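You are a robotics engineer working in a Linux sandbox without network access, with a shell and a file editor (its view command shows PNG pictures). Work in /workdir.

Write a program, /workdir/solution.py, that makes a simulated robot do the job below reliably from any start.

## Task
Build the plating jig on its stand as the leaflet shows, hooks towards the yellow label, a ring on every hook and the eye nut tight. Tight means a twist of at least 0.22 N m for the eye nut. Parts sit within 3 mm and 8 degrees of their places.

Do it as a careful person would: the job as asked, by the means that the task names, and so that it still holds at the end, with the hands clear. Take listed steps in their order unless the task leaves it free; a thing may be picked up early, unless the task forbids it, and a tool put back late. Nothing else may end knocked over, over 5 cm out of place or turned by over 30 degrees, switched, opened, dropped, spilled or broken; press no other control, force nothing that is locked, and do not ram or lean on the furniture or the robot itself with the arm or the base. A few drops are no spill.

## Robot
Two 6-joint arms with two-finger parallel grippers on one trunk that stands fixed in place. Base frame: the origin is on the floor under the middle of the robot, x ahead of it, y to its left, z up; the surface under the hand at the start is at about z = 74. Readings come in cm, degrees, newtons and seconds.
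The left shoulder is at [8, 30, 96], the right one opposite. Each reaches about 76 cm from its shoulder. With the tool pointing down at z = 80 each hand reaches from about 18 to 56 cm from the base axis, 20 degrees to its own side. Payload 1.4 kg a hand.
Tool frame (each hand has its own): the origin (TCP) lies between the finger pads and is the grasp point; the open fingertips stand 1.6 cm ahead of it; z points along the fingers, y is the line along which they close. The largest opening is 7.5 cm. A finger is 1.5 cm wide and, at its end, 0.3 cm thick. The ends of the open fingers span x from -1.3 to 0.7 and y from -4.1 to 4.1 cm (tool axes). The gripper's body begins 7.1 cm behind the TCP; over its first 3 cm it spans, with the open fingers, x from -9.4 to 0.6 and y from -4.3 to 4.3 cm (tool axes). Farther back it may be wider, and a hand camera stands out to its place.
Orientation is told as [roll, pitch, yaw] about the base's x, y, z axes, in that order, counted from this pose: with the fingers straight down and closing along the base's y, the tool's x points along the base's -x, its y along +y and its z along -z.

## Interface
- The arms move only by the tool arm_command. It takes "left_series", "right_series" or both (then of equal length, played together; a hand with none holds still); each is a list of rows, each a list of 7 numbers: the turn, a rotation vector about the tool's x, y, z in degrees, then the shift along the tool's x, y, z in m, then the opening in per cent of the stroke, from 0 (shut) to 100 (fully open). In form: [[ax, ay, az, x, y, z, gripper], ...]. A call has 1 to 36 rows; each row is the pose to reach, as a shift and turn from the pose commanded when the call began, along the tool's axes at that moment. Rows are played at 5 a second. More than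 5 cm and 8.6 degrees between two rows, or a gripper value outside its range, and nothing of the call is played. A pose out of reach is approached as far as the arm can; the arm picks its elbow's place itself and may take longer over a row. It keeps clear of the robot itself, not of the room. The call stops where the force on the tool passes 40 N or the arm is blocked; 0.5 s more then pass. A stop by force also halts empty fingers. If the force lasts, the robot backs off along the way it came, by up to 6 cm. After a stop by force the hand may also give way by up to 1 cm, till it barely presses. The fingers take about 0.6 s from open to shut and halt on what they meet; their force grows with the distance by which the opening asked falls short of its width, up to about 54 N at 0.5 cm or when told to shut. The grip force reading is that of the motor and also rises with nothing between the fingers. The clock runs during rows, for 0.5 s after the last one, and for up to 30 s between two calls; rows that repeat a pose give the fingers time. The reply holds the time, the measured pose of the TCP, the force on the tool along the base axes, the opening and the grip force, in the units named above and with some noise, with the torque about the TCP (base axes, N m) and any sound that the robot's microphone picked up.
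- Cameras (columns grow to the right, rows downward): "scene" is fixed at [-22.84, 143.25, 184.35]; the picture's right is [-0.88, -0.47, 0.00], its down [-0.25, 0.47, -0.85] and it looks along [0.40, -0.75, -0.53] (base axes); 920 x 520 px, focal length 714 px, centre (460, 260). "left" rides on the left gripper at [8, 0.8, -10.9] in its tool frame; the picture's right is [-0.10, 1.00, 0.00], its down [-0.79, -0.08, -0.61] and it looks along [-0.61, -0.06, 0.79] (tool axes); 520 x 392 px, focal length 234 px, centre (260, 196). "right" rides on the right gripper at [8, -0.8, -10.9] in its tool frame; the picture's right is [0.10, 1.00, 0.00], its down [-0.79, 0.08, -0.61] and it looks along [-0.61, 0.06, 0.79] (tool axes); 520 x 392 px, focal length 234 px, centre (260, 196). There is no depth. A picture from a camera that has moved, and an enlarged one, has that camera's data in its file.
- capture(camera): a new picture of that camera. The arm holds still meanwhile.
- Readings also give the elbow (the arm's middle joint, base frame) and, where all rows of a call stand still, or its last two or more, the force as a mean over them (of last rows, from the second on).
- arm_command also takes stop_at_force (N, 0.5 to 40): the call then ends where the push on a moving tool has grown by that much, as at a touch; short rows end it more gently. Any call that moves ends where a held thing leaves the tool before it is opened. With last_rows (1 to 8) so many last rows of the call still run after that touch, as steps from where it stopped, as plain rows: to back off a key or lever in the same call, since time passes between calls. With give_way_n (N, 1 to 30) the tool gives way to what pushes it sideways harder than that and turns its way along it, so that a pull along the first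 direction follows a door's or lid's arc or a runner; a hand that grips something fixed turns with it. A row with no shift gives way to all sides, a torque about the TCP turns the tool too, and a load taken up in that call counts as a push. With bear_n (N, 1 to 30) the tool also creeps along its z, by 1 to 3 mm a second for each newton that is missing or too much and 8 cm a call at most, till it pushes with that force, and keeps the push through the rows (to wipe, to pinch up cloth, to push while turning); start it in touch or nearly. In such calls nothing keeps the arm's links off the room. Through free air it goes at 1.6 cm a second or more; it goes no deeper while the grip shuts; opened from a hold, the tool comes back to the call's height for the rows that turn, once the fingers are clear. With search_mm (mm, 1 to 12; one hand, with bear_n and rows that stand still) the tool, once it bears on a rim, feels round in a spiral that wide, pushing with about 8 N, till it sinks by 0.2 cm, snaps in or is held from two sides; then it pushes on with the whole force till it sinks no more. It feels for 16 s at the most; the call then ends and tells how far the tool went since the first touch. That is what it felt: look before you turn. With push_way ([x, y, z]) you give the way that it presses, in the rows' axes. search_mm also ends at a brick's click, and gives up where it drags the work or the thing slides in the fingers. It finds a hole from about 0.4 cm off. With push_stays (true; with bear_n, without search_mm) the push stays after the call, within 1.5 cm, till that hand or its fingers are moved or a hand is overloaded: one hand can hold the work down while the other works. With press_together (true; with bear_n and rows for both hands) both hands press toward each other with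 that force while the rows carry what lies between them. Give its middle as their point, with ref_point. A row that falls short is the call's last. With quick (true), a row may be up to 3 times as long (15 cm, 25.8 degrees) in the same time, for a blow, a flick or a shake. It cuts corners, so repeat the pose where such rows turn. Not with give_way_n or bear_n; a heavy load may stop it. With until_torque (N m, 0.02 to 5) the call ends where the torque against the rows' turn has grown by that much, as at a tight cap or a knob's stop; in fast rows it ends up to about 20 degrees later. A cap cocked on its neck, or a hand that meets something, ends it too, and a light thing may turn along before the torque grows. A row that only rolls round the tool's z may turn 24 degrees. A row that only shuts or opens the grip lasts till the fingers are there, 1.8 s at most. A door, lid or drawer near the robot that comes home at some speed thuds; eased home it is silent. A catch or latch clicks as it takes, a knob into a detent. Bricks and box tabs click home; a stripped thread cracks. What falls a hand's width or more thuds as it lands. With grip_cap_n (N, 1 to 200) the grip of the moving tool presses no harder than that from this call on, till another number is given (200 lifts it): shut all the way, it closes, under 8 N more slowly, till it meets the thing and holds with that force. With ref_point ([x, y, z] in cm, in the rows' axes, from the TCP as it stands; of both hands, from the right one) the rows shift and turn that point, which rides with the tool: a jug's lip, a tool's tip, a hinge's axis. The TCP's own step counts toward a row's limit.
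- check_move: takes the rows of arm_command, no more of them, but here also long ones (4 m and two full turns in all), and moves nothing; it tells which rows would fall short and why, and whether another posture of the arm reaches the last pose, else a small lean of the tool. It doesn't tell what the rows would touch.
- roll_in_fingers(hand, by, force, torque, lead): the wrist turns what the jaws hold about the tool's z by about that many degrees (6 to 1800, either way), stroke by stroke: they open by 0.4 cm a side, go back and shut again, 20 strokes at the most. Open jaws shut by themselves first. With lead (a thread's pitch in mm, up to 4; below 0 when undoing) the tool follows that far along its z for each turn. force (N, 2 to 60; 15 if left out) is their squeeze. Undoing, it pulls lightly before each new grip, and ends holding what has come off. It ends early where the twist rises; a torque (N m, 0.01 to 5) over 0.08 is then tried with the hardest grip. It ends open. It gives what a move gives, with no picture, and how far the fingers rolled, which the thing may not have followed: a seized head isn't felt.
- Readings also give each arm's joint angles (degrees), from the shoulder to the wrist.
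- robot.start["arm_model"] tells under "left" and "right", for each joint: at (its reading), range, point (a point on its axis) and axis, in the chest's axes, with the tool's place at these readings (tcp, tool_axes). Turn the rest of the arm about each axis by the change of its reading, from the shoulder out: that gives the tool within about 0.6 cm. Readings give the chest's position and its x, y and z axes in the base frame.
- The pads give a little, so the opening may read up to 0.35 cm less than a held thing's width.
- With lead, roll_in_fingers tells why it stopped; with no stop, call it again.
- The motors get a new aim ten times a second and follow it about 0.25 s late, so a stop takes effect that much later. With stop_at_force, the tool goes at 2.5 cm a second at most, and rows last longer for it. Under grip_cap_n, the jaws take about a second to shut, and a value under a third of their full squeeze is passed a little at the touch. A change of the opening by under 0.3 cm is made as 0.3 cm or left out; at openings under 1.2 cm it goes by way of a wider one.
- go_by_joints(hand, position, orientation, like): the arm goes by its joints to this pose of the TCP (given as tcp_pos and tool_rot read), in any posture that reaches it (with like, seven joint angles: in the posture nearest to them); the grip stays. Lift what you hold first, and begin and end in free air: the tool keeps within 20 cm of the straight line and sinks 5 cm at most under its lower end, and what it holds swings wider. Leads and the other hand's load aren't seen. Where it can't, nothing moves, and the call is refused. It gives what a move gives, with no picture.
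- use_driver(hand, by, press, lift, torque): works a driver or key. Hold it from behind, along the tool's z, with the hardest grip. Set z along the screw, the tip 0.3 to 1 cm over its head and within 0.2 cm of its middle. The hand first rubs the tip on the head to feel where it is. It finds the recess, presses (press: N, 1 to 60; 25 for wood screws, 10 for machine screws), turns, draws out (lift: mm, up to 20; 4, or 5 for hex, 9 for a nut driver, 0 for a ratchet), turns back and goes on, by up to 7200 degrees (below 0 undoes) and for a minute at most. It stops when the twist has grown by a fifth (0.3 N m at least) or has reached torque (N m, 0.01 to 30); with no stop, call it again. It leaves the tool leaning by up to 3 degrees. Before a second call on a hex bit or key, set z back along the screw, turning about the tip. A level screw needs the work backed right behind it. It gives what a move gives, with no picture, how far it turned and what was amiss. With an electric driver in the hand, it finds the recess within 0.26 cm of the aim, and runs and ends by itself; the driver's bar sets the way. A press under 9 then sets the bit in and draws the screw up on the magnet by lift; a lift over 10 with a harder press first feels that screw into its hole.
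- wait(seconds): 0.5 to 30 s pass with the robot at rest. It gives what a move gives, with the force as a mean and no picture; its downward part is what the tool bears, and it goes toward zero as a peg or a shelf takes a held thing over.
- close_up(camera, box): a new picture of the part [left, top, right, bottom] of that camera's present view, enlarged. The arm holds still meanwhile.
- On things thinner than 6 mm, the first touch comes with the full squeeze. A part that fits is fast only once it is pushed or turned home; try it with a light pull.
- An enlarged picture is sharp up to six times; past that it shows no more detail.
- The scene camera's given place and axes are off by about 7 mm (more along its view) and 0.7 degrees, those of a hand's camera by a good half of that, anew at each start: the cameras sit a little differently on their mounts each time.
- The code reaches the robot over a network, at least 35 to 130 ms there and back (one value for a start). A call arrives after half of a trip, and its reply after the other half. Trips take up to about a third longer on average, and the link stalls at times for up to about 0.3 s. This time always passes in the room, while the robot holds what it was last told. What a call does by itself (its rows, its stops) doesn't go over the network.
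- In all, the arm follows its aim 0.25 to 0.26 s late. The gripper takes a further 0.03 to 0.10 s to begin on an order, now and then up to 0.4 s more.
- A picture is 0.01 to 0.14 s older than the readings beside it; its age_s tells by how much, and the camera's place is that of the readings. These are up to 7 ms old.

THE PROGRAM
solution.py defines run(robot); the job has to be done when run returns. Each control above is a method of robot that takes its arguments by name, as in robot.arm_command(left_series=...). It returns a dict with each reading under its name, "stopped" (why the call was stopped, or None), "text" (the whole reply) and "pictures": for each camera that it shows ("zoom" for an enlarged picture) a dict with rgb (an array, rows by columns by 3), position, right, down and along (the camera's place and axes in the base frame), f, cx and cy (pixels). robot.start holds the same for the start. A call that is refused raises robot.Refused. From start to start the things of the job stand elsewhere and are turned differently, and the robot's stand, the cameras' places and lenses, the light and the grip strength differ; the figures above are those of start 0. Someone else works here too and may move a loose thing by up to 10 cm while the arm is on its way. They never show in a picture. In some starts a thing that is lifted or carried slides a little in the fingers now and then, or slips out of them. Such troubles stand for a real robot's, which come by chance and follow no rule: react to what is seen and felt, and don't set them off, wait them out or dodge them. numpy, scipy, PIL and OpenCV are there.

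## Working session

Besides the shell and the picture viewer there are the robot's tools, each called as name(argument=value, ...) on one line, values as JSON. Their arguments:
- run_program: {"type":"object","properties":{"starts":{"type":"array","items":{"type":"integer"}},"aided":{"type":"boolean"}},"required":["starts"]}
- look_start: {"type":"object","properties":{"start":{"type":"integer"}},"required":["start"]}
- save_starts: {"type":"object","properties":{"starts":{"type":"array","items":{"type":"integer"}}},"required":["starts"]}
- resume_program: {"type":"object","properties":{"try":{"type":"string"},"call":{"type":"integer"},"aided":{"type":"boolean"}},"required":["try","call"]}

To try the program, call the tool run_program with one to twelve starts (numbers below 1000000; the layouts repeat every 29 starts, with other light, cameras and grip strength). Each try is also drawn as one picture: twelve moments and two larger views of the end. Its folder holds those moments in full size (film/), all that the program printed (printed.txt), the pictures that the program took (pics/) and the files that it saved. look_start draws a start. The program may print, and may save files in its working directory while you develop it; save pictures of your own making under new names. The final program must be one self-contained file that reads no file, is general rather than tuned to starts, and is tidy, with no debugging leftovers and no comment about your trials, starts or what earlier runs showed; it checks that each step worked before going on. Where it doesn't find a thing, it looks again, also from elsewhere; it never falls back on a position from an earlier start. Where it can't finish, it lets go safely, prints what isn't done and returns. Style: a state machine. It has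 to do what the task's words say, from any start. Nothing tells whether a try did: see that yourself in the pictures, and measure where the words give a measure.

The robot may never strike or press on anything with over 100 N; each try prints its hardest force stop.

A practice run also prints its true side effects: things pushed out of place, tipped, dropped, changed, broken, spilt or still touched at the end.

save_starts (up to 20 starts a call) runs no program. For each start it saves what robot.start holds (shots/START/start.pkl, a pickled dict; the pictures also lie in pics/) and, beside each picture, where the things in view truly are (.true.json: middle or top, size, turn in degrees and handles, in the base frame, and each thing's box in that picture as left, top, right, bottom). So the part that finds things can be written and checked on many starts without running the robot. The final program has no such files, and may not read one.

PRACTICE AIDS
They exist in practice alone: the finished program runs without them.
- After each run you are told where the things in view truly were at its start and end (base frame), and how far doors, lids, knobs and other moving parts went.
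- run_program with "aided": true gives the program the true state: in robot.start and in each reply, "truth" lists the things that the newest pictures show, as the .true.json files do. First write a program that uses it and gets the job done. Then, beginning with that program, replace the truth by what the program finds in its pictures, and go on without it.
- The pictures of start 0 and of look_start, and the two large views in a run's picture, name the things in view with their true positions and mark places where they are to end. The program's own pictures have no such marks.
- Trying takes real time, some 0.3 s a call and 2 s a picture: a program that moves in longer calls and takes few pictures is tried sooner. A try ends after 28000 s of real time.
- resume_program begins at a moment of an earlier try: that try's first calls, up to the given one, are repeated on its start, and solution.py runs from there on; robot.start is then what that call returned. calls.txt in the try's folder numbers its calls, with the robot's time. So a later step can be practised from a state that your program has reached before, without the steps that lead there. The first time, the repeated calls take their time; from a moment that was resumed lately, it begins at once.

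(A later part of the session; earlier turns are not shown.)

```bash
cd /workdir; cat src/a_head* src/b_shapes*
```

```text
"""Builds the plating jig: tubes, hook bars, rings, washer and eye nut, in the leaflet's order.

One Kalman filter holds the arms' calibration, the cameras' mounts and the pose of every thing; it is fed by
fitting the things' outlines to pictures. A sampling planner picks hand, grasp and path for each part, and a
state machine takes each part from "find" to "check". Lengths are in cm, angles in degrees unless noted.
"""
import itertools
import math
from collections import namedtuple
from functools import lru_cache

import cv2
import numpy as np
from scipy.optimize import linear_sum_assignment
from scipy.sparse.csgraph import shortest_path
from scipy.spatial import ConvexHull
from scipy.spatial.distance import cdist
from scipy.spatial.transform import Rotation

TABLE = 74.0
SIDES = {"left": 1.0, "right": -1.0}
RANDOM = np.random.default_rng(0)


class Trouble(Exception):
    """A step did not work out; the state machine decides what comes next."""


# ---------------------------------------------------------------- poses

def unit(v):
    v = np.asarray(v, float)
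    return v / (np.linalg.norm(v, axis=-1, keepdims=True) + 1e-12)


def rotation(vector):
    """Rotation matrix of a rotation vector in radians."""
    return cv2.Rodrigues(np.asarray(vector, float))[0]


def rotation_vector(R):
    axis = np.array([R[2, 1] - R[1, 2], R[0, 2] - R[2, 0], R[1, 0] - R[0, 1]]) / 2
    sine, cosine = np.linalg.norm(axis), (np.trace(R) - 1) / 2
    if sine < 1e-6:
        return axis if cosine > 0 else cv2.Rodrigues(np.ascontiguousarray(R))[0].ravel()
    return axis * math.atan2(sine, cosine) / sine


def turn(axis, degrees):
    """Pose (or stack of poses) turned about the x, y or z axis."""
    a = np.radians(np.asarray(degrees, float))
    T = np.zeros(a.shape + (4, 4))
    k = "xyz".index(axis)
    i, j = (k + 1) % 3, (k + 2) % 3
    T[..., k, k] = T[..., 3, 3] = 1
    T[..., i, i] = T[..., j, j] = np.cos(a)
    T[..., j, i] = np.sin(a)
    T[..., i, j] = -np.sin(a)
    return T


def shift(x=0.0, y=0.0, z=0.0):
    """Pose (or stack of poses) shifted from the origin."""
    p = np.stack(np.broadcast_arrays(x, y, z), -1)
    T = np.tile(np.eye(4), p.shape[:-1] + (1, 1))
    T[..., :3, 3] = p
    return T


def pose(R, p):
    T = np.eye(4)
    T[:3, :3], T[:3, 3] = R, p
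    return T


def inverse(T):
    return np.linalg.inv(T)


def carry(T, points):
    """Points of a frame, seen from its parent."""
    return np.asarray(points, float) @ np.swapaxes(T[..., :3, :3], -1, -2) + (
        T[:3, 3] if T.ndim == 2 else T[..., None, :3, 3])


def nudge(step):
    """Pose of a small step: three shifts and a rotation vector in radians."""
    return pose(rotation(step[3:]), step[:3])


def step_of(T):
    return np.r_[T[:3, 3], rotation_vector(T[:3, :3])]


def apart(A, B):
    """Distance and angle between two poses."""
    step = step_of(inverse(A) @ B)
    return np.linalg.norm(step[:3]), math.degrees(np.linalg.norm(step[3:]))


def spread(*sigmas):
    """Covariance of a pose from standard deviations: (shift, angle) or three shifts and three angles."""
    s = np.repeat(np.array(sigmas, float), 6 // len(sigmas))
    return np.diag(np.r_[s[:3], np.radians(s[3:])] ** 2)


def ramp(x, low, high):
    return np.clip((x - low) / (high - low), 0, 1)


def azimuth_of(v):
    return math.degrees(math.atan2(v[1], v[0]))


DOWN = turn("y", 180)


def pointing(azimuth, pitch, roll=0.0):
    """Tool orientation: fingers raised by pitch from straight down, towards the azimuth."""
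    return turn("z", azimuth) @ turn("y", -np.asarray(pitch)) @ DOWN @ turn("z", roll)


# ---------------------------------------------------------------- the arms' kinematics

LIMITS = np.array([[-148, 173], [-88, 118], [2, 175], [-88, 88], [2, 178], [-118, 118]], float)
UPPER_ARM, FOREARM, FOREARM_RISE, WRIST, HAND, HAND_OFFSET, SHOULDER = 26.4, 24.5, 6.0, 7.4, 16.63, 4.4, 2.0
JOINT_AXES = (2, 1, 1, 1, 0, 2)


def links(sign, q):
    """Frames of the six joints and of the tool, from the arm's base; sign is 1 on the left."""
    q = np.asarray(q, float)
    base = turn("z", -sign * q[..., 0])
    shoulder = base @ shift(SHOULDER) @ turn("y", q[..., 1])
    elbow = shoulder @ shift(z=UPPER_ARM) @ turn("y", q[..., 2] - 90)
    wrist = elbow @ shift(FOREARM, 0, FOREARM_RISE) @ turn("y", q[..., 3] - 90)
    swing = wrist @ shift(z=-WRIST) @ turn("x", sign * (q[..., 4] - 90))
    roll = swing @ turn("z", sign * q[..., 5])
    return base, shoulder, elbow, wrist, swing, roll, roll @ shift(-HAND_OFFSET, 0, -HAND) @ DOWN


def moments(sign, q, weights):
    """Joint torques in N m that hold up some weights: each a link's number, a point on it, and newtons."""
    frames, torques = links(sign, q), np.zeros(np.shape(q))
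    for link, point, newtons in weights:
        place = (frames[link] @ [*point, 1])[..., :3]
        for k, T in enumerate(frames[:min(link + 1, 6)]):
            torques[..., k] += np.cross(T[..., :3, JOINT_AXES[k]], place - T[..., :3, 3])[..., 2] * newtons / 100
    return torques * [-sign, 1, 1, 1, sign, sign]


def joints_for(sign, T):
    """Joint angles for tool poses in the arm's base, and how many degrees they have to spare."""
    R = T[..., :3, :3]
    V = T[..., :3, 3] - R @ [HAND_OFFSET, 0, HAND]
    azimuth = np.degrees(np.arctan2(V[..., 1], V[..., 0]))
    level = turn("z", -azimuth)[..., :3, :3] @ R
    pitch = np.arctan2(-level[..., 0, 2], -level[..., 2, 2])
    swing = np.degrees(np.arcsin(np.clip(level[..., 1, 2], -1, 1)))
    out = np.hypot(V[..., 0], V[..., 1]) - SHOULDER + WRIST * np.sin(pitch)
    up = V[..., 2] + WRIST * np.cos(pitch)
    fore = math.hypot(FOREARM, FOREARM_RISE)
    cosine = (out ** 2 + up ** 2 - UPPER_ARM ** 2 - fore ** 2) / (2 * UPPER_ARM * fore)
    bend = np.arccos(np.clip(cosine, -1, 1))
    shoulder = np.degrees(np.arctan2(out, up) - np.arctan2(fore * np.sin(bend), UPPER_ARM + fore * np.cos(bend)))
    elbow = np.degrees(bend + math.atan2(FOREARM_RISE, FOREARM))
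    wrist = (np.degrees(pitch) - shoulder - elbow) % 360 - 180
    rest = (turn("x", -swing) @ turn("y", -np.degrees(pitch)))[..., :3, :3] @ level @ DOWN[:3, :3]
    roll = np.degrees(np.arctan2(rest[..., 1, 0], rest[..., 0, 0]))
    q = np.stack([-sign * azimuth, shoulder, elbow, wrist, 90 + sign * swing, sign * roll], -1)
    spare = np.minimum(q - LIMITS[:, 0], LIMITS[:, 1] - q)
    spare[..., 2] = np.minimum(spare[..., 2], (np.degrees(bend) - 14) / 2 - 100 * np.maximum(cosine - 1, 0))
    spare[..., 4] -= 8
    return q, spare.min(-1)


# ---------------------------------------------------------------- shapes of the things

def block(xs, ys, zs):
    return np.array([[x, y, z] for x in xs for y in ys for z in zs], float)


def circle(radius, count, z=0.0):
    a = np.arange(count) * 2 * math.pi / count
    return np.c_[radius * np.cos(a), radius * np.sin(a), np.full(count, z)]


def drum(radius, low, high, count=32):
    return np.vstack([circle(radius, count, low), circle(radius, count, high)])


def upright_circle(radius, z=0.0):
    return circle(radius, 48)[:, [2, 0, 1]] + [0, 0, z]


def rounded_triangle(side, radius):
    """Centre line of a triangle in the y-z plane, apex up, about its centroid."""
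    points = []
    for corner in (90, 210, 330):
        centre = side / math.sqrt(3) * np.array([math.cos(math.radians(corner)), math.sin(math.radians(corner))])
        arc = np.radians(corner + np.linspace(-60, 60, 5))
        points += list(centre + radius * np.c_[np.cos(arc), np.sin(arc)])
        ahead = np.array([math.cos(math.radians(corner + 150)), math.sin(math.radians(corner + 150))])
        points += list(points[-1] + np.arange(1, 12)[:, None] / 12 * side * ahead)
    return np.c_[np.zeros(len(points)), points]


class Shape:
    """Painted convex pieces and at most one closed wire.

    slim is half the width of its thinnest telling part; rough is how far its outline may be misjudged.
    """

    def __init__(self, pieces=(), wire=None, slim=0.5, rough=0.02):
        self.pieces, self.wire, self.slim, self.rough = pieces, wire, slim, rough
        self.paints = np.array([paint for _, paint in pieces] + ([wire[2]] if wire else []))
        self.planes, self.first = np.zeros((0, 4)), []
        self.ends, self.faces, self.owner = np.zeros((0, 2, 3)), np.zeros((0, 2, 4)), np.zeros(0, int)
        for index, (points, _) in enumerate(pieces):
            hull = ConvexHull(points)
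            self.first.append(len(self.planes))
            self.planes = np.vstack([self.planes, np.unique(hull.equations.round(5) + 0.0, axis=0)])
            creases = [(np.delete(corners, k), [face, other])
                       for face, (corners, others) in enumerate(zip(hull.simplices, hull.neighbors))
                       for k, other in enumerate(others)
                       if other > face and hull.equations[face, :3] @ hull.equations[other, :3] < 0.9999]
            self.ends = np.vstack([self.ends, [points[corners] for corners, _ in creases]])
            self.faces = np.vstack([self.faces, [hull.equations[pair] for _, pair in creases]])
            self.owner = np.r_[self.owner, [index] * len(creases)]
        self.boxes = np.array([[points.min(0), points.max(0)] for points, _ in pieces]
                              + ([[wire[0].min(0) - wire[1], wire[0].max(0) + wire[1]]] if wire else []))
        self.corners = block(*np.array([self.boxes[:, 0].min(0), self.boxes[:, 1].max(0)]).T)
        self.middle = self.corners.mean(0)
        self.radius = np.linalg.norm(self.corners[0] - self.middle)

    def depths(self, eye, rays):
        """How far along each ray each part is met; infinite for a miss."""
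        found = []
        if self.first:
            slope = rays @ self.planes[:, :3].T
            t = -(self.planes[:, :3] @ eye + self.planes[:, 3]) / np.where(np.abs(slope) < 1e-9, 1e-9, slope)
            enter = np.maximum.reduceat(np.where(slope < 0, t, -np.inf), self.first, 1)
            leave = np.minimum.reduceat(np.where(slope >= 0, t, np.inf), self.first, 1)
            found.append(np.where((enter < leave) & (enter > 0), enter, np.inf))
        if self.wire:
            line, length = self.wire[0] - eye, np.linalg.norm(rays, axis=1, keepdims=True)
            along = rays / length @ line.T
            hit = ((line ** 2).sum(1) - along ** 2 < self.wire[1] ** 2) & (along > 0)
            found.append(np.where(hit, along, np.inf).min(1, keepdims=True) / length)
        return np.hstack(found)

    def distance(self, points):
        """Distance of points from the shape, never overstated; negative inside."""
        beyond = np.maximum(self.boxes[:, 0] - points[:, None], points[:, None] - self.boxes[:, 1])
        distance = np.linalg.norm(np.maximum(beyond, 0), axis=2) + np.minimum(beyond.max(2), 0)
        if self.first:
            faces = np.maximum.reduceat(points @ self.planes[:, :3].T + self.planes[:, 3], self.first, 1)
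            distance[:, :len(self.first)] = np.maximum(distance[:, :len(self.first)], faces)
        if self.wire:
            distance[:, -1] = cdist(points, self.wire[0]).min(1) - self.wire[1]
        return distance.min(1)

    def rim(self, eye):
        """The outline as seen from the eye: its segments, their outward directions and their parts."""
        facing = self.faces[..., :3] @ eye + self.faces[..., 3] > 0
        on_rim = facing[:, 0] != facing[:, 1]
        ends, outward, owner = self.ends[on_rim], self.faces[on_rim, :, :3].sum(1), self.owner[on_rim]
        if self.wire:
            line = np.stack([self.wire[0], np.roll(self.wire[0], 1, 0)], 1)
            across = unit(np.cross(line[:, 1] - line[:, 0], line[:, 0] - eye))
            for side in (across, -across):
                ends = np.vstack([ends, line + self.wire[1] * side[:, None]])
                outward, owner = np.vstack([outward, side]), np.r_[owner, [len(self.first)] * len(line)]
        return ends, outward, owner


PLATE_TOP, POST_TOP, STUD_FOOT, STUD_TOP = 1.4, 23.8, 24.2, 26.0
TUBE_LENGTH, HUB_HEIGHT, WASHER_HEIGHT, EYE_CENTRE = 6.0, 1.6, 0.5, 3.55
HOOK_PLACES = (-12.0, -4.0, 4.0, 12.0)
HOOK_PROFILE = ((-0.5, 1.0), (-1.59, 1.0), (-2.18, 0.4), (-2.88, 0.4), (-3.68, 1.28))
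DIP_X, DIP_Z = -2.53, 0.4
SLOT_PITCH, ROW_PITCH, RACK_FLOOR = 4.2, 7.8, 0.9


def bar_pieces():
    section = [(x * a, 0.74 + z * b) for x, z in ((0.52, 0.54), (0.45, 0.61)) for a in (1, -1) for b in (1, -1)]
    pieces = [(block((-1.4, 1.4), (-1.4, 1.4), (0, HUB_HEIGHT)), "green")]
    pieces += [(np.array([(x, sign * y, z) for x, z in section for y in (1.4, 13.0)]), "green") for sign in (1, -1)]
    for place in HOOK_PLACES:
        for stretch in zip(HOOK_PROFILE, HOOK_PROFILE[1:]):
            corners = [(x, place + y, z - down) for x, z in stretch for y in (-0.28, 0.28) for down in (0, 0.27)]
            pieces.append((np.array(corners), "mirror"))
    return pieces


def rack_pieces():
    pieces = [(block((-8.6, 8.6), (-11.9, 11.9), (0, RACK_FLOOR)), "wood")]
    for slot in (np.arange(4) - 1.5) * SLOT_PITCH:
        pieces += [(block((slot + side * 0.35, slot + side * 0.85), (-11.4, 11.4), (RACK_FLOOR, 2.1)), "wood")
                   for side in (1, -1)]
    return pieces


@lru_cache(maxsize=None)
def hand_shape(opening):
    """Fingers and gripper body in the tool's frame."""
    pieces = [(block((-9.4, 0.6), (-4.5, 4.5), (-9.0, -7.1)), "gripper"),
              (drum(3.0, -19.0, -9.0, 8) - [HAND_OFFSET, 0, 0], "gripper")]
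    stations = ((1.6, -0.55, 0.0, 0.22), (-1.5, -3.3, 0.0, 0.72), (-5.7, -7.0, 0.35, 2.7))
    for sign in (1, -1):
        for pair, paint in ((stations[:2], "finger"), (stations[1:], "gripper")):
            pieces.append((np.array([(x, sign * (opening / 2 + y), z) for z, back, inner, outer in pair
                                     for x in (back, 0.62) for y in (inner, outer)]), paint))
        pieces.append((block((-9.4, 0.62), sign * (opening / 2 + np.array([0.35, 2.7])), (-7.1, -5.7)), "gripper"))
    return Shape(pieces, slim=0.6)


SHAPES = {
    "stand": Shape([(block((-6, 6), (-8.5, 8.5), (0, PLATE_TOP)), "grey"),
                    (np.vstack([block((-0.6, 0.6), (-0.6, 0.6), (PLATE_TOP, POST_TOP)),
                                block((-0.4, 0.4), (-0.4, 0.4), (STUD_FOOT,))]), "copper"),
                    (np.vstack([drum(0.36, STUD_FOOT, STUD_TOP - 0.2, 16), circle(0.31, 16, STUD_TOP)]), "copper")],
                   slim=0.6),
    "rack": Shape(rack_pieces()),
    "leaflet": Shape([(carry(turn("y", 30), block((0, 0.2), (-21, 21), (0, 30.7))), "paper")], slim=3.0, rough=0.3),
    "tube": Shape([(drum(1.4, -TUBE_LENGTH / 2, TUBE_LENGTH / 2), "yellow")], slim=1.0),
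    "bar": Shape(bar_pieces(), slim=0.5),
    "washer": Shape([(drum(1.4, -WASHER_HEIGHT / 2, WASHER_HEIGHT / 2), "copper")], slim=0.4),
    "nut": Shape([(drum(1.2, 0, 1.4), "copper")]
                 + [(block((-0.25, 0.25), (0.58 * sign, 1.12 * sign), (1.4, 2.4)), "copper") for sign in (1, -1)],
                 wire=(upright_circle(1.35, EYE_CENTRE), 0.35, "copper"), slim=0.35),
    "large ring": Shape(wire=(upright_circle(2.2), 0.245, "steel"), slim=0.2, rough=0.03),
    "triangle ring": Shape(wire=(rounded_triangle(3.06, 0.66), 0.21, "steel"), slim=0.2, rough=0.03),
    "small ring": Shape(wire=(upright_circle(1.55), 0.21, "brass"), slim=0.2, rough=0.03),
}
RING_KINDS = ("large ring", "triangle ring", "small ring")
RING_SLOTS = [(kind, shift((slot - 1.5) * SLOT_PITCH, (1 - row) * ROW_PITCH, RACK_FLOOR - SHAPES[kind].corners[0, 2]))
              for row, kind in enumerate(RING_KINDS) for slot in range(4)]
LINK_SHAPES = {1: Shape([(block((-3, 3), (-3.3, 3.3), (-3, UPPER_ARM + 3)), "robot")]),
               2: Shape([(block((-3, FOREARM + 3), (-3.3, 3.3), (0, FOREARM_RISE + 3)), "robot")]),
               3: Shape([(block((-3, 7), (-3.3, 3.3), (-WRIST - 3, 3)), "robot")])}
CHEST = Shape([(block((-20, 9), (-45, 45), (-16, -5)), "robot")])


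@lru_cache(maxsize=None)
def hand_balls(sign):
    """Balls that fill the shut hand, in the tool's frame: centre, radius, extra room wanted, and way of opening."""
    rows = ((1.45, (-0.45, 0.45), 0.12, 0.17, 0), (0.7, (-1.1, -0.35, 0.38), 0.18, 0.22, 0),
            (-0.3, (-1.9, -0.8, 0.3), 0.27, 0.3, 0), (-1.5, (-2.9, -1.3, 0.25), 0.37, 0.4, 0.1),
            (-3.0, (-4.0, -2.0, -0.1), 0.8, 0.7, 0.1), (-4.7, (-5.2, -2.8, -0.4), 1.25, 1.0, 0.2),
            (-6.4, (-8.2, -5.4, -2.8, -0.5), 1.5, 1.2, 0.2))
    balls = [(x, side * y, z, radius, room, side) for z, xs, y, radius, room in rows for x in xs for side in (1, -1)]
    balls += [(x, y, -8.05, 1.1, 0.2, 0) for x in (-8.5, -5.8, -3.0, -0.4) for y in (-3.5, -1.75, 0, 1.75, 3.5)]
    balls += [(-HAND_OFFSET, 0, -11.5, 3.3, 0.5, 0), (-HAND_OFFSET, 0, -HAND, 3.8, 0.8, 0), (2, 0, -12, 0.9, 0.3, 0),
              (5, 0, -12, 0.9, 0.3, 0), (8.8, 0.8 * sign, -11.9, 1.7, 0.2, 0)]
    return np.array(balls)


ARM_BALLS = {1: np.array([(0, 0, z, 4.2, 1.0) for z in (14, 20, UPPER_ARM)]),
             2: np.array([(x, 0, FOREARM_RISE, 3.8, 1.0) for x in (4, 9, 14, 19, FOREARM)]),
             3: np.array([(4, 0, -WRIST, 3.3, 1.0)])}


@lru_cache(maxsize=None)
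def load_balls(kind):
    """Balls that fill a carried thing, in its own frame."""
    if kind == "bar":
        balls = [(0, y, 0.75, 0.7) for y in np.linspace(-12.4, 12.4, 19)] + [(0, 0, 0.8, 0.8)]
        balls += [(x, y, 0.7, 0.65) for y in HOOK_PLACES for x in (-1.8, -3.1)]
    elif kind == "tube":
        balls = [(0, 0, z, 1.4) for z in (-1.6, 0, 1.6)]
    elif kind == "nut":
        balls = [(0, 0, 1.2, 1.2), (0, 0, EYE_CENTRE, 1.7)]
    elif kind == "washer":
        balls = [(*point, 0.25) for point in circle(1.15, 8)]
    else:
        balls = [(*point, SHAPES[kind].wire[1]) for point in SHAPES[kind].wire[0][::3]]
    return np.c_[balls, np.zeros((len(balls), 2))]
```

```bash
cd /workdir; cat src/c_vision*
```

```text
# ---------------------------------------------------------------- pictures

WOOD = np.array([0.21, 0.33, 5.05])
SHINY, DIRECTIONS = ("steel", "brass", "mirror"), 16
PAINTS = {
    "green": lambda red, warm, light: ramp(-red, 0.05, 0.35),
    "yellow": lambda red, warm, light: ramp(warm - 1.5 * red, 0.25, 0.6) * ramp(red, -0.1, 0),
    "copper": lambda red, warm, light: ramp(red, 0.29, 0.43) * ramp(warm - 1.5 * red, 0.35, 0.15),
    "grey": lambda red, warm, light: ramp(warm, 0.25, 0.1) * ramp(red, -0.25, -0.12),
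    "finger": lambda red, warm, light: ramp(warm, 0.3, 0.15) * ramp(light, 4.9, 4.4),
    "paper": lambda red, warm, light: ramp(warm, 0.22, 0.12) * ramp(red, -0.12, -0.05) * ramp(light, 4.9, 5.15),
    "steel": lambda red, warm, light: ramp(warm + red, 0.6, 0.3) * ramp(red, -0.25, -0.12),
    "brass": lambda red, warm, light: ramp(warm, 0.55, 0.85),
    "table": lambda red, warm, light: ramp(abs(red - 0.22), 0.16, 0.1) * ramp(abs(warm - 0.38), 0.24, 0.16),
}


class View:
    """One picture, with the frame of its camera and the camera's colour cast."""

    def __init__(self, picture, frame, cast):
        self.rgb, self.frame, self.cast = picture["rgb"].astype(np.float32), frame, cast
        self.focal, self.centre = picture["f"], np.array([picture["cx"], picture["cy"]])
        self.size = np.array(self.rgb.shape[1::-1])
        self.maps = {}
        self.refresh()

    def refresh(self):
        self.camera = self.frame.world()
        self.eye = self.camera[:3, 3]

    def local(self, points):
        return (points - self.eye) @ self.camera[:3, :3]

    def project(self, points):
        local = self.local(points)
        return self.centre + self.focal * local[..., :2] / np.maximum(local[..., 2:], 0.5)

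    def rays(self, pixels):
        flat = (pixels - self.centre) / self.focal
        return np.concatenate([flat, np.ones(flat.shape[:-1] + (1,))], -1) @ self.camera[:3, :3].T

    def on_level(self, pixels, z):
        rays = self.rays(pixels)
        return self.eye + rays * (z - self.eye[2]) / np.minimum(rays[..., 2:], -1e-3)

    def inside(self, pixels, border=4):
        return np.all((pixels > border) & (pixels < self.size - border), -1)

    def colour(self, rgb):
        """Redness, warmth and lightness, with the camera's cast taken out."""
        r, g, b = np.moveaxis(np.log(rgb + 6), -1, 0)
        return r - g - self.cast[0], g - b - self.cast[1], (r + g + b) / 3 - self.cast[2]

    def paint_map(self, paint, blur=0):
        if (paint, blur) not in self.maps:
            if blur:
                self.maps[paint, blur] = cv2.GaussianBlur(self.paint_map(paint), (0, 0), blur / 2)
            else:
                self.maps[paint, blur] = PAINTS[paint](*self.colour(self.rgb)).astype(np.float32)
        return self.maps[paint, blur]

    def edge_maps(self):
        """Sharp edges of any colour: their strength, their direction, and the distance to them by direction."""
        if "edges" not in self.maps:
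            down, right = np.gradient(cv2.GaussianBlur(np.sqrt(self.rgb + 6), (0, 0), 0.8), axis=(0, 1))
            slope = np.sqrt((down ** 2 + right ** 2).sum(2))
            angle = np.arctan2(2 * (down * right).sum(2), (right ** 2 - down ** 2).sum(2)) / 2
            grid, across = np.dstack(np.indices(slope.shape)[::-1]) + 0.5, np.dstack([np.cos(angle), np.sin(angle)])
            beside = [[lookup(slope, grid + k * way * across) for way in (1, -1)] for k in (1, 3)]
            strength = (slope - np.mean(beside[1], 0)) / (0.025 + 0.6 * np.percentile(slope, 30))
            crest = (slope >= np.max(beside[0], 0)) & (strength > 1) & (slope > 1.3 * np.min(beside[1], 0))
            distances = [cv2.distanceTransform(np.uint8(~(crest & (np.cos(2 * (angle - way)) > 0.84))), cv2.DIST_L2, 3)
                         for way in np.arange(DIRECTIONS) * math.pi / DIRECTIONS]
            self.maps["edges"] = strength, angle, np.array(distances)
        return self.maps["edges"]

    def edge_distance(self, pixels, normals):
        """Distance in pixels to the nearest sharp edge that has about this normal."""
        way = np.round(np.arctan2(normals[..., 1], normals[..., 0]) * DIRECTIONS / math.pi).astype(int) % DIRECTIONS
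        column, row = np.moveaxis(np.clip(pixels, 0, self.size - 1).astype(int), -1, 0)
        return self.edge_maps()[2][way, row, column]

    def slopes(self, points, normals, origin):
        """How the points move along their normals in the picture, per step of their thing about the origin."""
        local = self.local(points)
        gradient = np.c_[normals, -(normals * local[:, :2]).sum(1) / local[:, 2]] * self.focal / local[:, 2:]
        gradient = gradient @ self.camera[:3, :3].T
        return np.c_[gradient, np.cross(points - origin, gradient)]


def lookup(image, pixels):
    pixels = (pixels - 0.5).astype(np.float32)
    return cv2.remap(image, pixels[..., 0], pixels[..., 1], cv2.INTER_LINEAR, borderMode=cv2.BORDER_REPLICATE)


def colour_cast(view):
    """How many samples of the table's wood show, and the camera's cast that they give."""
    pixels = view.project(block(np.arange(28, 62.0), np.arange(-25, 60.0), (TABLE,)))
    pixels = pixels[view.inside(pixels)]
    if len(pixels) < 300:
        return 0, view.cast
    red, warm, light = view.colour(lookup(view.rgb, pixels[None])[0])
    wood = (red > 0.08) & (red < 0.5) & (warm > 0.15) & (warm < 0.7) & (light > 4.2)
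    if wood.sum() < 200:
        return 0, view.cast
    return wood.sum(), np.median([red[wood], warm[wood], light[wood]], 1) - WOOD + view.cast


def first_hits(view, pixels, shape, T):
    """Depth at which each pixel's ray meets each part of a shape."""
    rays, to_middle = view.rays(pixels), carry(T, shape.middle) - view.eye
    near = np.linalg.norm(np.cross(unit(rays), to_middle), axis=1) < shape.radius
    depths = np.full((len(pixels), len(shape.paints)), np.inf)
    if near.any():
        depths[near] = shape.depths((view.eye - T[:3, 3]) @ T[:3, :3], rays[near] @ T[:3, :3])
    return depths


def outline(view, shape, T, others, gap=6.0):
    """Points of a shape's outline that should show in the picture, their picture normals and their paints."""
    ends, outward, owner = shape.rim((view.eye - T[:3, 3]) @ T[:3, :3])
    ends, outward = carry(T, ends), outward @ T[:3, :3].T
    pixels = view.project(ends)
    lengths = np.linalg.norm(np.diff(np.clip(pixels, -view.size, 2 * view.size), axis=1)[:, 0], axis=1)
    enlarged = view.focal > 20 * view.local(ends[:, 0])[:, 2]
    lengths *= np.isin(shape.paints[owner], list(PAINTS)) | (shape.paints[owner] == "mirror") & enlarged
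    counts = np.diff(np.r_[0, np.round(np.cumsum(np.minimum(lengths / gap, 120)))]).astype(int)
    which = np.repeat(np.arange(len(counts)), counts)
    share = (np.arange(len(which)) - (np.cumsum(counts) - counts)[which] + 0.5) / counts[which]
    along = ends[which, 1] - ends[which, 0]
    points = ends[which, 0] + along * share[:, None]
    shown = view.inside(view.project(points)) & (view.local(points)[:, 2] > 2)
    which, along, points = which[shown], along[shown], points[shown]
    pixels, depth, owner = view.project(points), view.local(points)[:, 2:], owner[which]
    normals = unit(view.project(points + along * 1e-3) - pixels)[:, ::-1] * [-1, 1]
    normals *= np.sign(((view.project(points + 1e-3 * outward[which]) - pixels) * normals).sum(1))[:, None]
    paints, count = shape.paints[owner], len(points)
    probes = np.vstack([pixels - 1.5 * normals, pixels + 3.0 * normals])
    clear = np.ones(count, bool)
    for index, (other, place) in enumerate([(shape, T)] + others):
        hits = first_hits(view, probes, other, place)
        if index == 0:
            hits[np.arange(count), owner] = np.inf
        alike = np.isfinite(hits[count:]) & (paints[:, None] == other.paints)
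        clear &= ~((np.minimum(hits[:count], hits[count:]) < depth - 0.1) | alike).any(1)
    return points[clear], normals[clear], paints[clear]


def find_edges(view, pixels, normals, paints, reach):
    """Where along each normal its paint ends, and how clearly."""
    offsets = np.arange(-reach - 4, reach + 5.0)
    line = pixels[:, None] + offsets[:, None] * normals[:, None]
    tangents = normals[:, None, ::-1] * [-1, 1]
    rgb = sum(lookup(view.rgb, line + k * tangents) for k in (-1, 0, 1)) / 3
    colour, painted = view.colour(rgb), np.zeros(rgb.shape[:2])
    for paint in set(paints):
        painted[paints == paint] = PAINTS[paint](*colour)[paints == paint]

    def mean_at(values, *places):
        return sum(values[:, k:k + 2 * reach + 1] for k in places) / len(places)

    jump = np.linalg.norm(mean_at(rgb, 3) - mean_at(rgb, 5), axis=2)
    score = (mean_at(painted, 1, 2, 3) - mean_at(painted, 5, 6, 7)) * (0.6 + 0.4 * ramp(jump, 0, 60))
    places, rows = np.arange(-reach, reach + 1), np.arange(len(pixels))
    best = np.argmax(score * (1 - 0.4 * (places / (reach + 1)) ** 2), 1)
    near = rgb[rows[:, None], best[:, None] + np.arange(9)]
    change = np.maximum((-np.diff(near, axis=1) * (near[:, :2] - near[:, 7:]).mean(1)[:, None]).sum(2), 0)
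    change[:, [0, -1]] = 0
    change = np.maximum(change - 0.3 * change.max(1, keepdims=True), 0)
    return places[best] + change @ (np.arange(8) - 3.5) / (change.sum(1) + 1e-9), score[rows, best]


def find_sharp_edges(view, pixels, normals, reach):
    """Where along each normal a sharp edge crosses it, and how clearly; for metal, which mirrors any colour."""
    strength, angle, _ = view.edge_maps()
    offsets, rows = np.arange(-reach - 1, reach + 2.0), np.arange(len(pixels))
    line, tangents = pixels[:, None] + offsets[:, None] * normals[:, None], normals[:, None, ::-1] * [-1, 1]
    facing = np.arctan2(normals[:, 1:], normals[:, :1])
    profile = sum(lookup(strength, line + k * tangents) for k in (-1.5, 0, 1.5)) / 3
    square = lookup(np.cos(2 * angle), line) * np.cos(2 * facing) + lookup(np.sin(2 * angle), line) * np.sin(2 * facing)
    before, here, after = profile[:, :-2], profile[:, 1:-1], profile[:, 2:]
    score = ramp(here, 0.3, 3.0) * ramp(square[:, 1:-1], 0.5, 0.8) * (here >= np.maximum(before, after))
    best = np.argmax(score * (1 - 0.6 * (offsets[1:-1] / (reach + 1)) ** 2), 1)
    peak = (after - before) / np.maximum(2 * (2 * here - before - after), 1e-6)
    return offsets[best + 1] + np.clip(peak[rows, best], -0.5, 0.5), score[rows, best]


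def stepped(T, step, origin):
    """T after a step in world axes about the origin."""
    R = rotation(step[3:])
    return pose(R, origin - R @ origin + step[:3]) @ T


def paint_rater(view, points, normals, paints, origin):
    """Rates steps of an outline by the paint inside it against the paint outside."""
    def rate(steps, scale):
        pixels = view.project(points + steps[:, None, :3] + np.cross(steps[:, None, 3:], points - origin))
        score = np.zeros(len(steps))
        for paint in set(paints):
            image, k = view.paint_map(paint, 2 ** int(math.log2(scale))), paints == paint
            inner, outer = (lookup(image, pixels[:, k] + sign * scale * normals[k]) for sign in (-1, 1))
            score += (inner - outer).sum(1) / len(points)
        return score
    return rate


def wire_rater(view, shape, T, others):
    """Rates steps of a shiny wire by the sharp edges along both its sides, and a little by its paint."""
    line, thickness, paint = shape.wire
    line = line @ T[:3, :3].T
    grid = block(*(np.arange(3.0, size, 6) for size in view.size), (0,))[:, :2]
    near = np.linalg.norm(np.cross(unit(view.rays(grid)), T[:3, 3] - view.eye), axis=1) < shape.radius
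    nearest = np.full(len(grid), 1e3)
    for other, place in others:
        nearest[near] = np.minimum(nearest[near], first_hits(view, grid[near], other, place).min(1))
    nearest = cv2.erode(nearest.reshape(-1, len(set(grid[:, 1]))).T.astype(np.float32), np.ones((2, 2)))

    def rate(steps, scale):
        points = line @ np.swapaxes(Rotation.from_rotvec(steps[:, 3:]).as_matrix(), 1, 2) + steps[:, None, :3] + T[:3, 3]
        pixels, depth = view.project(points), view.local(points)[..., 2]
        along = np.roll(pixels, 1, 1) - np.roll(pixels, -1, 1)
        normals, half = unit(along)[..., ::-1] * [-1, 1], (thickness * view.focal / np.maximum(depth, 2))[..., None]
        weights, image, score = np.sqrt(np.linalg.norm(along, axis=2)), view.paint_map(paint, 2), 0
        for side in (normals, -normals):
            rim = pixels + half * side
            fits = 1 / (1 + (view.edge_distance(rim, normals) / scale) ** 2)
            fits += 0.3 * (lookup(image, pixels + 0.5 * half * side) - lookup(image, rim + (1.5 + scale) * side))
            shown = view.inside(rim) & (lookup(nearest, rim / 6) > depth - 0.3)
            score += (np.where(shown, fits, 0.55) * weights).sum(1) / weights.sum(1)
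        return score
    return rate


def coarse_step(view, shape, T, others, prior):
    """Random search, within the prior, for the step that lays the outline on its borders in the picture."""
    origin = T[:3, 3]
    points, normals, paints = outline(view, shape, T, others)
    picked = RANDOM.permutation(np.flatnonzero(paints != "mirror"))[:90]
    if len(picked) < 8:
        return np.zeros(6)
    points, normals, paints = points[picked], normals[picked], paints[picked]
    root = np.linalg.cholesky(prior)
    slopes = view.slopes(points, normals, origin) @ root
    stiffness = slopes.T @ slopes / len(points)
    doubt = math.sqrt(np.trace(stiffness))
    if doubt < 1.0:
        return np.zeros(6)
    slim = shape.slim * view.focal / np.median(view.local(points)[:, 2])
    scale, kept = max(min(doubt / 1.5, slim), 1.5), 12
    if shape.pieces:
        rate = paint_rater(view, points, normals, paints, origin)
    else:
        rate, scale, kept = wire_rater(view, shape, T, others), min(scale, 4.0), 30
    tries = RANDOM.normal(size=(int(np.clip(400 * doubt / scale, 400, 2000)), 6)) * 1.3
    tries[0] = 0
    for _ in range(4 + int(math.log2(scale))):
        best = tries[np.argsort(0.008 * (tries ** 2).sum(1) - rate(tries @ root.T, scale))[:kept]]
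        jitter = np.linalg.cholesky(np.linalg.inv(3 * np.eye(6) + stiffness / (0.7 * scale) ** 2))
        tries = np.vstack([best, np.repeat(best, 20, 0) + RANDOM.normal(size=(20 * kept, 6)) @ jitter.T])
        scale = max(scale * 0.6, 1.5)
    return root @ best[0]


class Fit:
    """A shape's outline fitted to a picture, starting from a pose T with a prior on steps about its origin."""

    def __init__(self, view, shape, T, others, prior):
        origin, self.quality, self.count, self.surprise = T[:3, 3], 0.0, 0, 0.0
        self.step, self.pose = coarse_step(view, shape, T, others, prior), T
        certainty = np.linalg.inv(prior)
        for reach in (5, 3, 2) if shape.pieces else (3, 3, 2):
            place = stepped(T, self.step, origin)
            points, normals, paints = outline(view, shape, place, others, 5.0)
            self.count = len(points)
            if self.count < 10:
                return
            pixels, shiny, (offsets, score) = view.project(points), np.isin(paints, SHINY), np.zeros((2, self.count))
            if shiny.any():
                offsets[shiny], score[shiny] = find_sharp_edges(view, pixels[shiny], normals[shiny], reach)
            if not shiny.all():
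                offsets[~shiny], score[~shiny] = find_edges(view, pixels[~shiny], normals[~shiny], paints[~shiny], reach)
            slopes = np.c_[view.slopes(points, normals, place[:3, 3]), np.ones(self.count)]
            noise = np.hypot(0.4, shape.rough * view.focal / view.local(points)[:, 2])
            base = np.zeros((7, 7))
            base[:6, :6], base[6, 6] = certainty, 1 / (0.7 * np.median(noise)) ** 2
            change = np.zeros(7)
            for _ in range(4):
                miss = offsets - slopes @ change
                trust = (score > 0.2) / (1 + (miss / np.maximum(0.5 * reach, 1.5 * noise)) ** 2) ** 2
                weights = trust / noise ** 2 * min(1.0, 30 / (trust.sum() + 1e-9))
                total = base + slopes.T @ (slopes * weights[:, None])
                change = np.linalg.solve(total, slopes.T @ (weights * offsets) - base @ np.r_[self.step, 0])
            self.step = np.r_[self.step[:3] + change[:3],
                              rotation_vector(rotation(change[3:6]) @ rotation(self.step[3:]))]
        total = np.linalg.inv(np.linalg.inv(total)[:6, :6])
        self.pose, self.information, self.pull = stepped(T, self.step, origin), total - certainty, total @ self.step
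        self.quality = np.mean((score > 0.2) & (np.abs(offsets - slopes @ change) < np.maximum(1.2, 1.5 * noise)))
        self.surprise = self.step @ certainty @ self.step


# ---------------------------------------------------------------- what is believed about the poses

def skew(v):
    return np.array([[0, -v[2], v[1]], [v[2], 0, -v[0]], [-v[1], v[0], 0]])


class Belief:
    """Covariance of the errors of all frames, six numbers each."""

    def __init__(self):
        self.frames, self.covariance = [], np.zeros((0, 0))

    def enrol(self, frame):
        frame.slots = slice(len(self.covariance), len(self.covariance) + 6)
        self.frames.append(frame)
        self.covariance = np.pad(self.covariance, (0, 6))

    def snapshot(self):
        return self.covariance.copy(), [(frame, dict(vars(frame))) for frame in self.frames]

    def restore(self, snapshot):
        self.covariance, self.frames = snapshot[0], [frame for frame, _ in snapshot[1]]
        for frame, state in snapshot[1]:
            vars(frame).update(state)

    def reset(self, frame, doubt):
        self.covariance[frame.slots] = self.covariance[:, frame.slots] = 0
        self.loosen(frame, doubt)

    def loosen(self, frame, doubt):
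        self.covariance[frame.slots, frame.slots] += doubt

    def fade(self, frame, keep, doubt):
        """Lets a frame's offset fade towards zero and its covariance towards the given one."""
        frame.T = nudge(keep * step_of(frame.T))
        self.covariance[frame.slots] *= keep
        self.covariance[:, frame.slots] *= keep
        self.loosen(frame, doubt * (1 - keep ** 2))

    def relative(self, frame, reference, origin):
        """How the errors move a frame against another, about the origin, and the covariance of that."""
        effect = frame.effect(origin) - reference.effect(origin)
        return effect, effect @ self.covariance @ effect.T + spread(0.01, 0.02)

    def absorb(self, frame, camera, fit):
        """Takes in a fit of a frame's pose against a camera."""
        T = frame.world()
        effect, prior = self.relative(frame, camera, T[:3, 3])
        posterior = np.linalg.inv(np.linalg.inv(prior) + fit.information)
        wanted = inverse(camera.world()) @ stepped(T, posterior @ fit.pull, T[:3, 3])
        gain = self.covariance @ effect.T @ np.linalg.inv(prior)
        self.covariance -= gain @ (prior - posterior) @ gain.T
        self.covariance = (self.covariance + self.covariance.T) / 2
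        for _ in range(2 if np.linalg.norm(fit.step[3:]) > 0.02 else 1):
            goal, now = camera.world() @ wanted, frame.world()
            errors = gain @ np.r_[goal[:3, 3] - now[:3, 3], rotation_vector(goal[:3, :3] @ now[:3, :3].T)]
            for each in self.frames:
                each.correct(errors[each.slots])


class Frame:
    """An uncertain pose on a parent frame; None is the world."""

    def __init__(self, belief, parent, T, doubt):
        self.belief = belief
        belief.enrol(self)
        self.put(parent, T, doubt)

    def put(self, parent, T, doubt):
        self.parent, self.T = parent, T
        self.belief.reset(self, doubt)

    def world(self):
        return self.T if self.parent is None else self.parent.world() @ self.T

    def correct(self, errors):
        self.T = self.T @ nudge(errors)

    def own_effect(self, origin):
        T = self.world()
        R = T[:3, :3]
        return np.block([[R, skew(T[:3, 3] - origin) @ R], [np.zeros((3, 3)), R]])

    def effect(self, origin):
        """This frame's step about the origin, in world axes, per error of every frame."""
        effect = np.zeros((6, len(self.belief.covariance))) if self.parent is None else self.parent.effect(origin)
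        effect[:, self.slots] = self.own_effect(origin)
        return effect


class Linkage(Frame):
    """An arm from its base to its tool; its errors are the offsets of the joint readings."""

    def __init__(self, belief, base, sign, reading):
        self.sign, self.offsets = sign, np.zeros(6)
        super().__init__(belief, base, np.eye(4), np.diag(np.radians([1.5, 1.0, 1.5, 2.0, 2.5, 3.0]) ** 2))
        self.read(reading)

    def read(self, reading):
        self.reading = reading
        self.links = links(self.sign, reading + self.offsets)
        self.T = self.links[-1]

    def correct(self, errors):
        self.offsets = self.offsets + np.degrees(errors)
        self.read(self.reading)

    def own_effect(self, origin):
        base, senses = self.parent.world(), (-self.sign, 1, 1, 1, self.sign, self.sign)
        columns = []
        for link, axis, sense in zip(self.links, JOINT_AXES, senses):
            T = base @ link
            columns.append(np.r_[np.cross(T[:3, 3] - origin, T[:3, axis]), T[:3, axis]] * sense)
        return np.array(columns).T


class Thing(Frame):
    """A frame with a shape. Its slack tells how far it may have moved on its parent since it was last seen."""

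    def __init__(self, belief, kind, parent, T, doubt):
        self.kind, self.shape, self.last_fit = kind, SHAPES[kind], None
        super().__init__(belief, parent, T, doubt)

    def put(self, parent, T, doubt, slack=None):
        super().put(parent, T, doubt)
        self.slack, self.lost, self.guessed = doubt if slack is None else slack, False, False

    def stir(self, share):
        self.belief.loosen(self, self.slack * share ** 2)

    def middle(self):
        return carry(self.world(), self.shape.middle)


def in_own_axes(doubt, T):
    """A covariance of steps in a parent's frame, as one of steps of the thing at T."""
    back = T[:3, :3].T
    adjoint = np.block([[back, -back @ skew(T[:3, 3])], [np.zeros((3, 3)), back]])
    return adjoint @ doubt @ adjoint.T
```

```bash
cd /workdir; cat src/d_hand*
```

```text
# ---------------------------------------------------------------- moving an arm

STROKE = 7.5
PLAY = np.array([0.2, 0.03, 0.05, 0.06, 0.08, 0.18])
SOFTNESS = np.array([0.75, 0.8, 0.75, 5.4, 5.4, 5.4])
FRICTION = np.array([0.62, 0.27, 0.56, 0.81, 0.77, 0.94])
FRICTION_PER_TORQUE = np.array([0, 0.156, 0.11, 0.62, 1.3, 0])
OWN_WEIGHTS = ((2, (0, 0, 0), 7.0), (3, (0, 0, 0), 15.0), (6, (-HAND_OFFSET, 0, -10), 5.0))
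LOAD_WEIGHTS = {"bar": 1.66, "nut": 0.6}
ON_TABLE = spread(0.7, 0.7, 0, 0, 0, 8.0)
RUN_UP = np.array([0.5, 0.7, 0.8, 0.8, 0.7, 0.8])


def pose_from_reading(position, angles):
    roll, pitch, yaw = angles
    return shift(*position) @ turn("z", yaw) @ turn("y", pitch) @ turn("x", roll) @ DOWN


def camera_from_picture(picture):
    u, _, v = np.linalg.svd(np.array([picture["right"], picture["down"], picture["along"]]).T)
    return pose(u @ v, picture["position"])


def between(A, B, spacing=1.0):
    """Poses on the straight way from A to B, A left out."""
    distance, angle = apart(A, B)
    step, count = step_of(inverse(A) @ B), int(max(distance, angle / 3) / spacing) + 1
    return np.array([A @ nudge(step * k / count) for k in range(1, count + 1)])


class Hand:
    """One arm. Its soft joints trail their aims by sag and friction, so the aims lead by as much.

    For each joint a local bias and the friction's scale are learnt as the arm moves.
    """

    def __init__(self, robot, belief, side):
        start = robot.start
        self.robot, self.belief, self.side, self.sign = robot, belief, side, SIDES[side]
        self.origin = shift(*start["chest position"]) @ shift(6, 30 * self.sign)
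        read = pose_from_reading(start[side + "_tcp_pos"], start[side + "_tool_rot"])
        self.reading = joints_for(self.sign, inverse(self.origin) @ read)[0]
        self.joints, self.aim, self.heading = self.reading.copy(), self.reading.copy(), np.zeros(6)
        self.lag, self.lag_doubt = np.tile([0.0, 1.0], (6, 1)), np.tile(np.diag([0.15, 0.12]) ** 2, (6, 1, 1))
        camera = camera_from_picture(start["pictures"][side])
        self.mount = pose((inverse(read) @ camera)[:3, :3], (8.01, 0.784 * self.sign, -10.93))
        self.picture_shift = shift(*(read @ self.mount - camera)[:3, 3])
        self.base = Frame(belief, None, self.origin, spread(0.8, 1.0))
        self.linkage = Linkage(belief, self.base, self.sign, self.joints)
        self.tool = Frame(belief, self.linkage, np.eye(4), self.wobble())
        self.camera = Frame(belief, self.tool, self.mount, spread(0.4, 0.5))
        self.opening = self.width = STROKE
        self.cast, self.wood_seen = np.zeros(3), 0
        self.load, self.reply, self.adrift, self.first_picture = None, start, False, start["pictures"][side]

    def wobble(self):
        """Covariance of the part of the tool's pose error that changes with every move."""
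        T = self.linkage.world()
        effect = np.kron(np.eye(2), T[:3, :3].T) @ self.linkage.own_effect(T[:3, 3])
        return effect @ effect.T * math.radians(0.16) ** 2 + spread(0.09, 0.15)

    def pose(self):
        return self.tool.world()

    def frames(self, joints):
        """World frames of the links and of the tool at these joint angles."""
        frames = [self.base.T @ link for link in links(self.sign, joints + self.linkage.offsets)]
        return frames[:-1] + [frames[-1] @ self.tool.T]

    def solve(self, T):
        """Joint angles that truly bring the tool to T, and the degrees that they have to spare."""
        joints, spare = joints_for(self.sign, inverse(self.base.T) @ T @ inverse(self.tool.T))
        joints = joints - self.linkage.offsets
        return joints, np.minimum(spare, np.minimum(joints - LIMITS[:, 0], LIMITS[:, 1] - joints).min(-1) - 1.5)

    def parts(self):
        """Shapes and poses of the hand and the arm, as they hide things."""
        frames = self.frames(self.joints)
        return [(hand_shape(round(self.width, 1)), frames[-1])] + [(s, frames[k]) for k, s in LINK_SHAPES.items()]

    def bulk(self):
        """Generous balls round the arm, for the other one to keep out of: centres and radii."""
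        frames = self.frames(self.joints)
        groups = [(frames[-1], np.array([(0, 0, -1, 5.0), (-4.4, 0, -7, 8.0), (-4.4, 0, -16, 4.5), (8, 0, -12, 3.0)])),
                  (frames[1], np.array([(0, 0, 0, 6.0), (0, 0, 7, 5.0)]))]
        groups += [(frames[k], balls) for k, balls in ARM_BALLS.items()]
        return np.vstack([np.c_[carry(T, balls[:, :3]), balls[:, 3] + 2.0] for T, balls in groups])

    def take_pose(self, read):
        reading = joints_for(self.sign, inverse(self.origin) @ read)[0]
        moved = np.linalg.norm(reading - self.reading)
        self.joints, self.reading = np.clip(self.joints, reading - PLAY, reading + PLAY), reading
        self.linkage.read(self.joints)
        if moved > 0.25:
            self.belief.fade(self.tool, math.exp(-moved / 25) * (1 - 0.15 * min(moved / 2, 1)), self.wobble())

    def take(self, reply):
        self.reply, self.width = reply, reply[self.side + "_grip_width"]
        self.take_pose(pose_from_reading(reply[self.side + "_tcp_pos"], reply[self.side + "_tool_rot"]))

    def picture(self, box=None):
        reply = self.robot.capture(camera=self.side) if box is None else self.robot.close_up(camera=self.side, box=box)
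        picture = reply["pictures"][self.side if box is None else "zoom"]
        self.take_pose(self.picture_shift @ camera_from_picture(picture) @ inverse(self.mount))
        return View(picture, self.camera, self.cast)

    def order(self, control, **arguments):
        try:
            self.take(getattr(self.robot, control)(**arguments))
        except self.robot.Refused as refusal:
            raise Trouble(f"a move was refused: {refusal}") from refusal

    def play(self, aims, **options):
        """Plays joint aims as rows; says whether they all ran."""
        poses = list(links(self.sign, np.vstack([self.aim, aims]))[-1])
        rows = poses[:1]
        for T in poses[1:]:
            distance, angle = apart(rows[-1], T)
            rows += [T] if distance < 4.8 and angle < 8.2 else list(between(rows[-1], T, 2.5))
        for first in range(0, len(rows) - 1, 36):
            steps = [step_of(inverse(rows[first]) @ T) for T in rows[first + 1:first + 37]]
            series = [[*np.degrees(step[3:]).tolist(), *(step[:3] / 100).tolist(), self.opening / STROKE * 100]
                      for step in steps]
            self.order("arm_command", **{self.side + "_series": series}, **options)
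            self.aim = joints_for(self.sign, rows[first + len(steps)])[0]
            if self.reply["stopped"] or "out of reach" in self.reply["text"]:
                self.adrift = True
                if self.reply["stopped"] or np.abs(self.aim - self.reading).max() > 3:
                    self.aim, self.heading = self.reading.copy(), np.zeros(6)
                    self.check_load()
                    return False
        self.check_load()
        return True

    def anchor(self):
        """After a stop the commanded pose is known only roughly; this sets it to the present pose."""
        if self.adrift:
            position, angles = (self.reply[self.side + name] for name in ("_tcp_pos", "_tool_rot"))
            self.order("go_by_joints", hand=self.side, position=position, orientation=angles,
                       like=self.reply[self.side + "_joint angles"])
            self.aim = joints_for(self.sign, inverse(self.origin) @ pose_from_reading(position, angles))[0]
            self.adrift, self.heading = False, np.zeros(6)

    def check_load(self):
        if self.load is not None and (self.width < 0.08 or "left the tool" in (self.reply["stopped"] or "")):
            thing, self.load = self.load, None
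            thing.put(None, thing.world(), ON_TABLE)
            thing.lost = True
            raise Trouble(f"the {thing.kind} slipped out")

    def schedule(self, path, pace):
        """Joint goals, one a row, that start and end gently; pace 1 is about 17 cm a second."""
        path = np.vstack([np.linspace(a, b, int(np.abs(b - a).max() / 3) + 2)[:-1] for a, b in zip(path, path[1:])]
                         + [path[-1:]])
        tools = links(self.sign, path)[-1]
        spans = [max(d / 3.5, a / 6.5) for d, a in map(apart, tools, tools[1:])]
        clock = np.r_[0, np.cumsum(np.maximum(spans, np.abs(np.diff(path, axis=0)).max(1) / 7))]
        count = int(clock[-1] / pace + 2.3 * min(1.0, math.sqrt(clock[-1] / pace))) + 1
        speeds = np.minimum(np.minimum(np.arange(count) + 1, count - np.arange(count) - 0.4) / 3, 1)
        return np.array([np.interp(np.cumsum(speeds) / speeds.sum() * clock[-1], clock, q) for q in path.T]).T

    def steer(self, goals, free=True, press=0.0, **options):
        """Plays joint goals, pressing down with so many newtons. Only free moves teach the lags."""
        weight, centre = (0.0, np.zeros(3)) if self.load is None else (
            LOAD_WEIGHTS.get(self.load.kind, 0.2), self.load.T[:3, 3])
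        own, extra = (moments(self.sign, goals, each) for each in (OWN_WEIGHTS, [(6, centre, weight - press)]))
        sags, bands = SOFTNESS * (extra + 0.04 * own), FRICTION + FRICTION_PER_TORQUE * np.abs(own + extra)
        before, keep = self.joints, math.exp(-np.linalg.norm(goals[-1] - self.joints) / 30)
        self.lag[:, 0] *= keep
        self.lag_doubt = self.lag_doubt * np.outer([keep, 1], [keep, 1]) + np.diag([0.15 ** 2 * (1 - keep ** 2), 1e-5])
        aims, turned_at = [], before
        for goal, sag, band in zip(goals, sags, bands):
            moving = np.abs(goal - turned_at) > 0.1
            self.heading = np.where(moving, np.sign(goal - turned_at), self.heading)
            turned_at = np.where(moving, goal, turned_at)
            aims.append(goal + sag + self.lag[:, 0] + self.heading * band * self.lag[:, 1])
        ran = self.play(np.clip(aims + aims[-1:], LIMITS[:, 0] + 0.5, LIMITS[:, 1] - 0.5), **options)
        slid = np.minimum(np.abs(self.joints - before), np.abs(goals[-1] - goals[-5:][0]) / 0.7) > RUN_UP
        for k in np.flatnonzero(slid) if ran and free else []:
            self.learn_lag(k, np.array([1, self.heading[k] * bands[-1, k]]), self.aim[k] - self.joints[k] - sags[-1, k])
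        return ran

    def learn_lag(self, joint, row, lag):
        doubt = self.lag_doubt[joint]
        gain = doubt @ row / (row @ doubt @ row + 0.18 ** 2)
        self.lag[joint] += gain * np.clip(lag - row @ self.lag[joint], -0.6, 0.6)
        doubt -= np.outer(gain, row @ doubt)

    def follow(self, path, pace=1.0, free=True, **options):
        return self.steer(self.schedule(np.vstack([self.joints, path]), pace), free, **options)

    def trace(self, poses, pace=0.5, free=True, **options):
        path, spare = self.solve(np.asarray(poses))
        if spare.min() < -1.0:
            raise Trouble("a pose is out of reach")
        return self.follow(path, pace, free, **options)

    def line(self, T, pace=0.5, free=True, **options):
        return self.trace(between(self.pose(), T), pace, free, **options)

    def miss(self, T):
        return self.pose()[:3, 3] - T[:3, 3]

    def settle(self, T, away, tolerances, attempts=2):
        """While T is missed, backs off and comes again with every joint sliding, so that the lags repeat."""
        for attempt in range(attempts):
            if np.linalg.norm(self.miss(T) / tolerances) < 1 + 0.25 * attempt:
                return
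            goal = self.solve(T)[0]
            back = self.solve(shift(*away) @ T)[0] - goal
            back = np.where(np.abs(back) > RUN_UP, back, np.copysign(RUN_UP, back + 0.1))
            self.steer(goal + np.array([0.7, 1, 1, 1, 0.7, 0.4, 0.15, 0, 0])[:, None] * back, free=False)
            self.lag[:, 0] += 0.7 * np.clip(goal - self.joints, -0.6, 0.6)

    def stir_round(self, T, radius, press):
        """Presses down at T while circling and wagging, so that the load finds its way in."""
        phase = np.arange(14) * math.pi / 3.5
        size = radius * np.minimum(np.arange(14) + 1, 14 - np.arange(14)).clip(0, 3) / 3
        centre = shift(*self.load.world()[:3, 3])
        wag = centre @ turn("z", 8 * size * np.sin(0.6 * phase)) @ inverse(centre)
        poses = shift(size * np.cos(phase), size * np.sin(phase)) @ wag @ T
        self.steer(self.solve(np.concatenate([poses, [T]]))[0], free=False, press=press)

    def grip(self, opening, rows=2, **options):
        self.opening = opening
        self.play([self.aim] * rows, **options)
        return self.width
```

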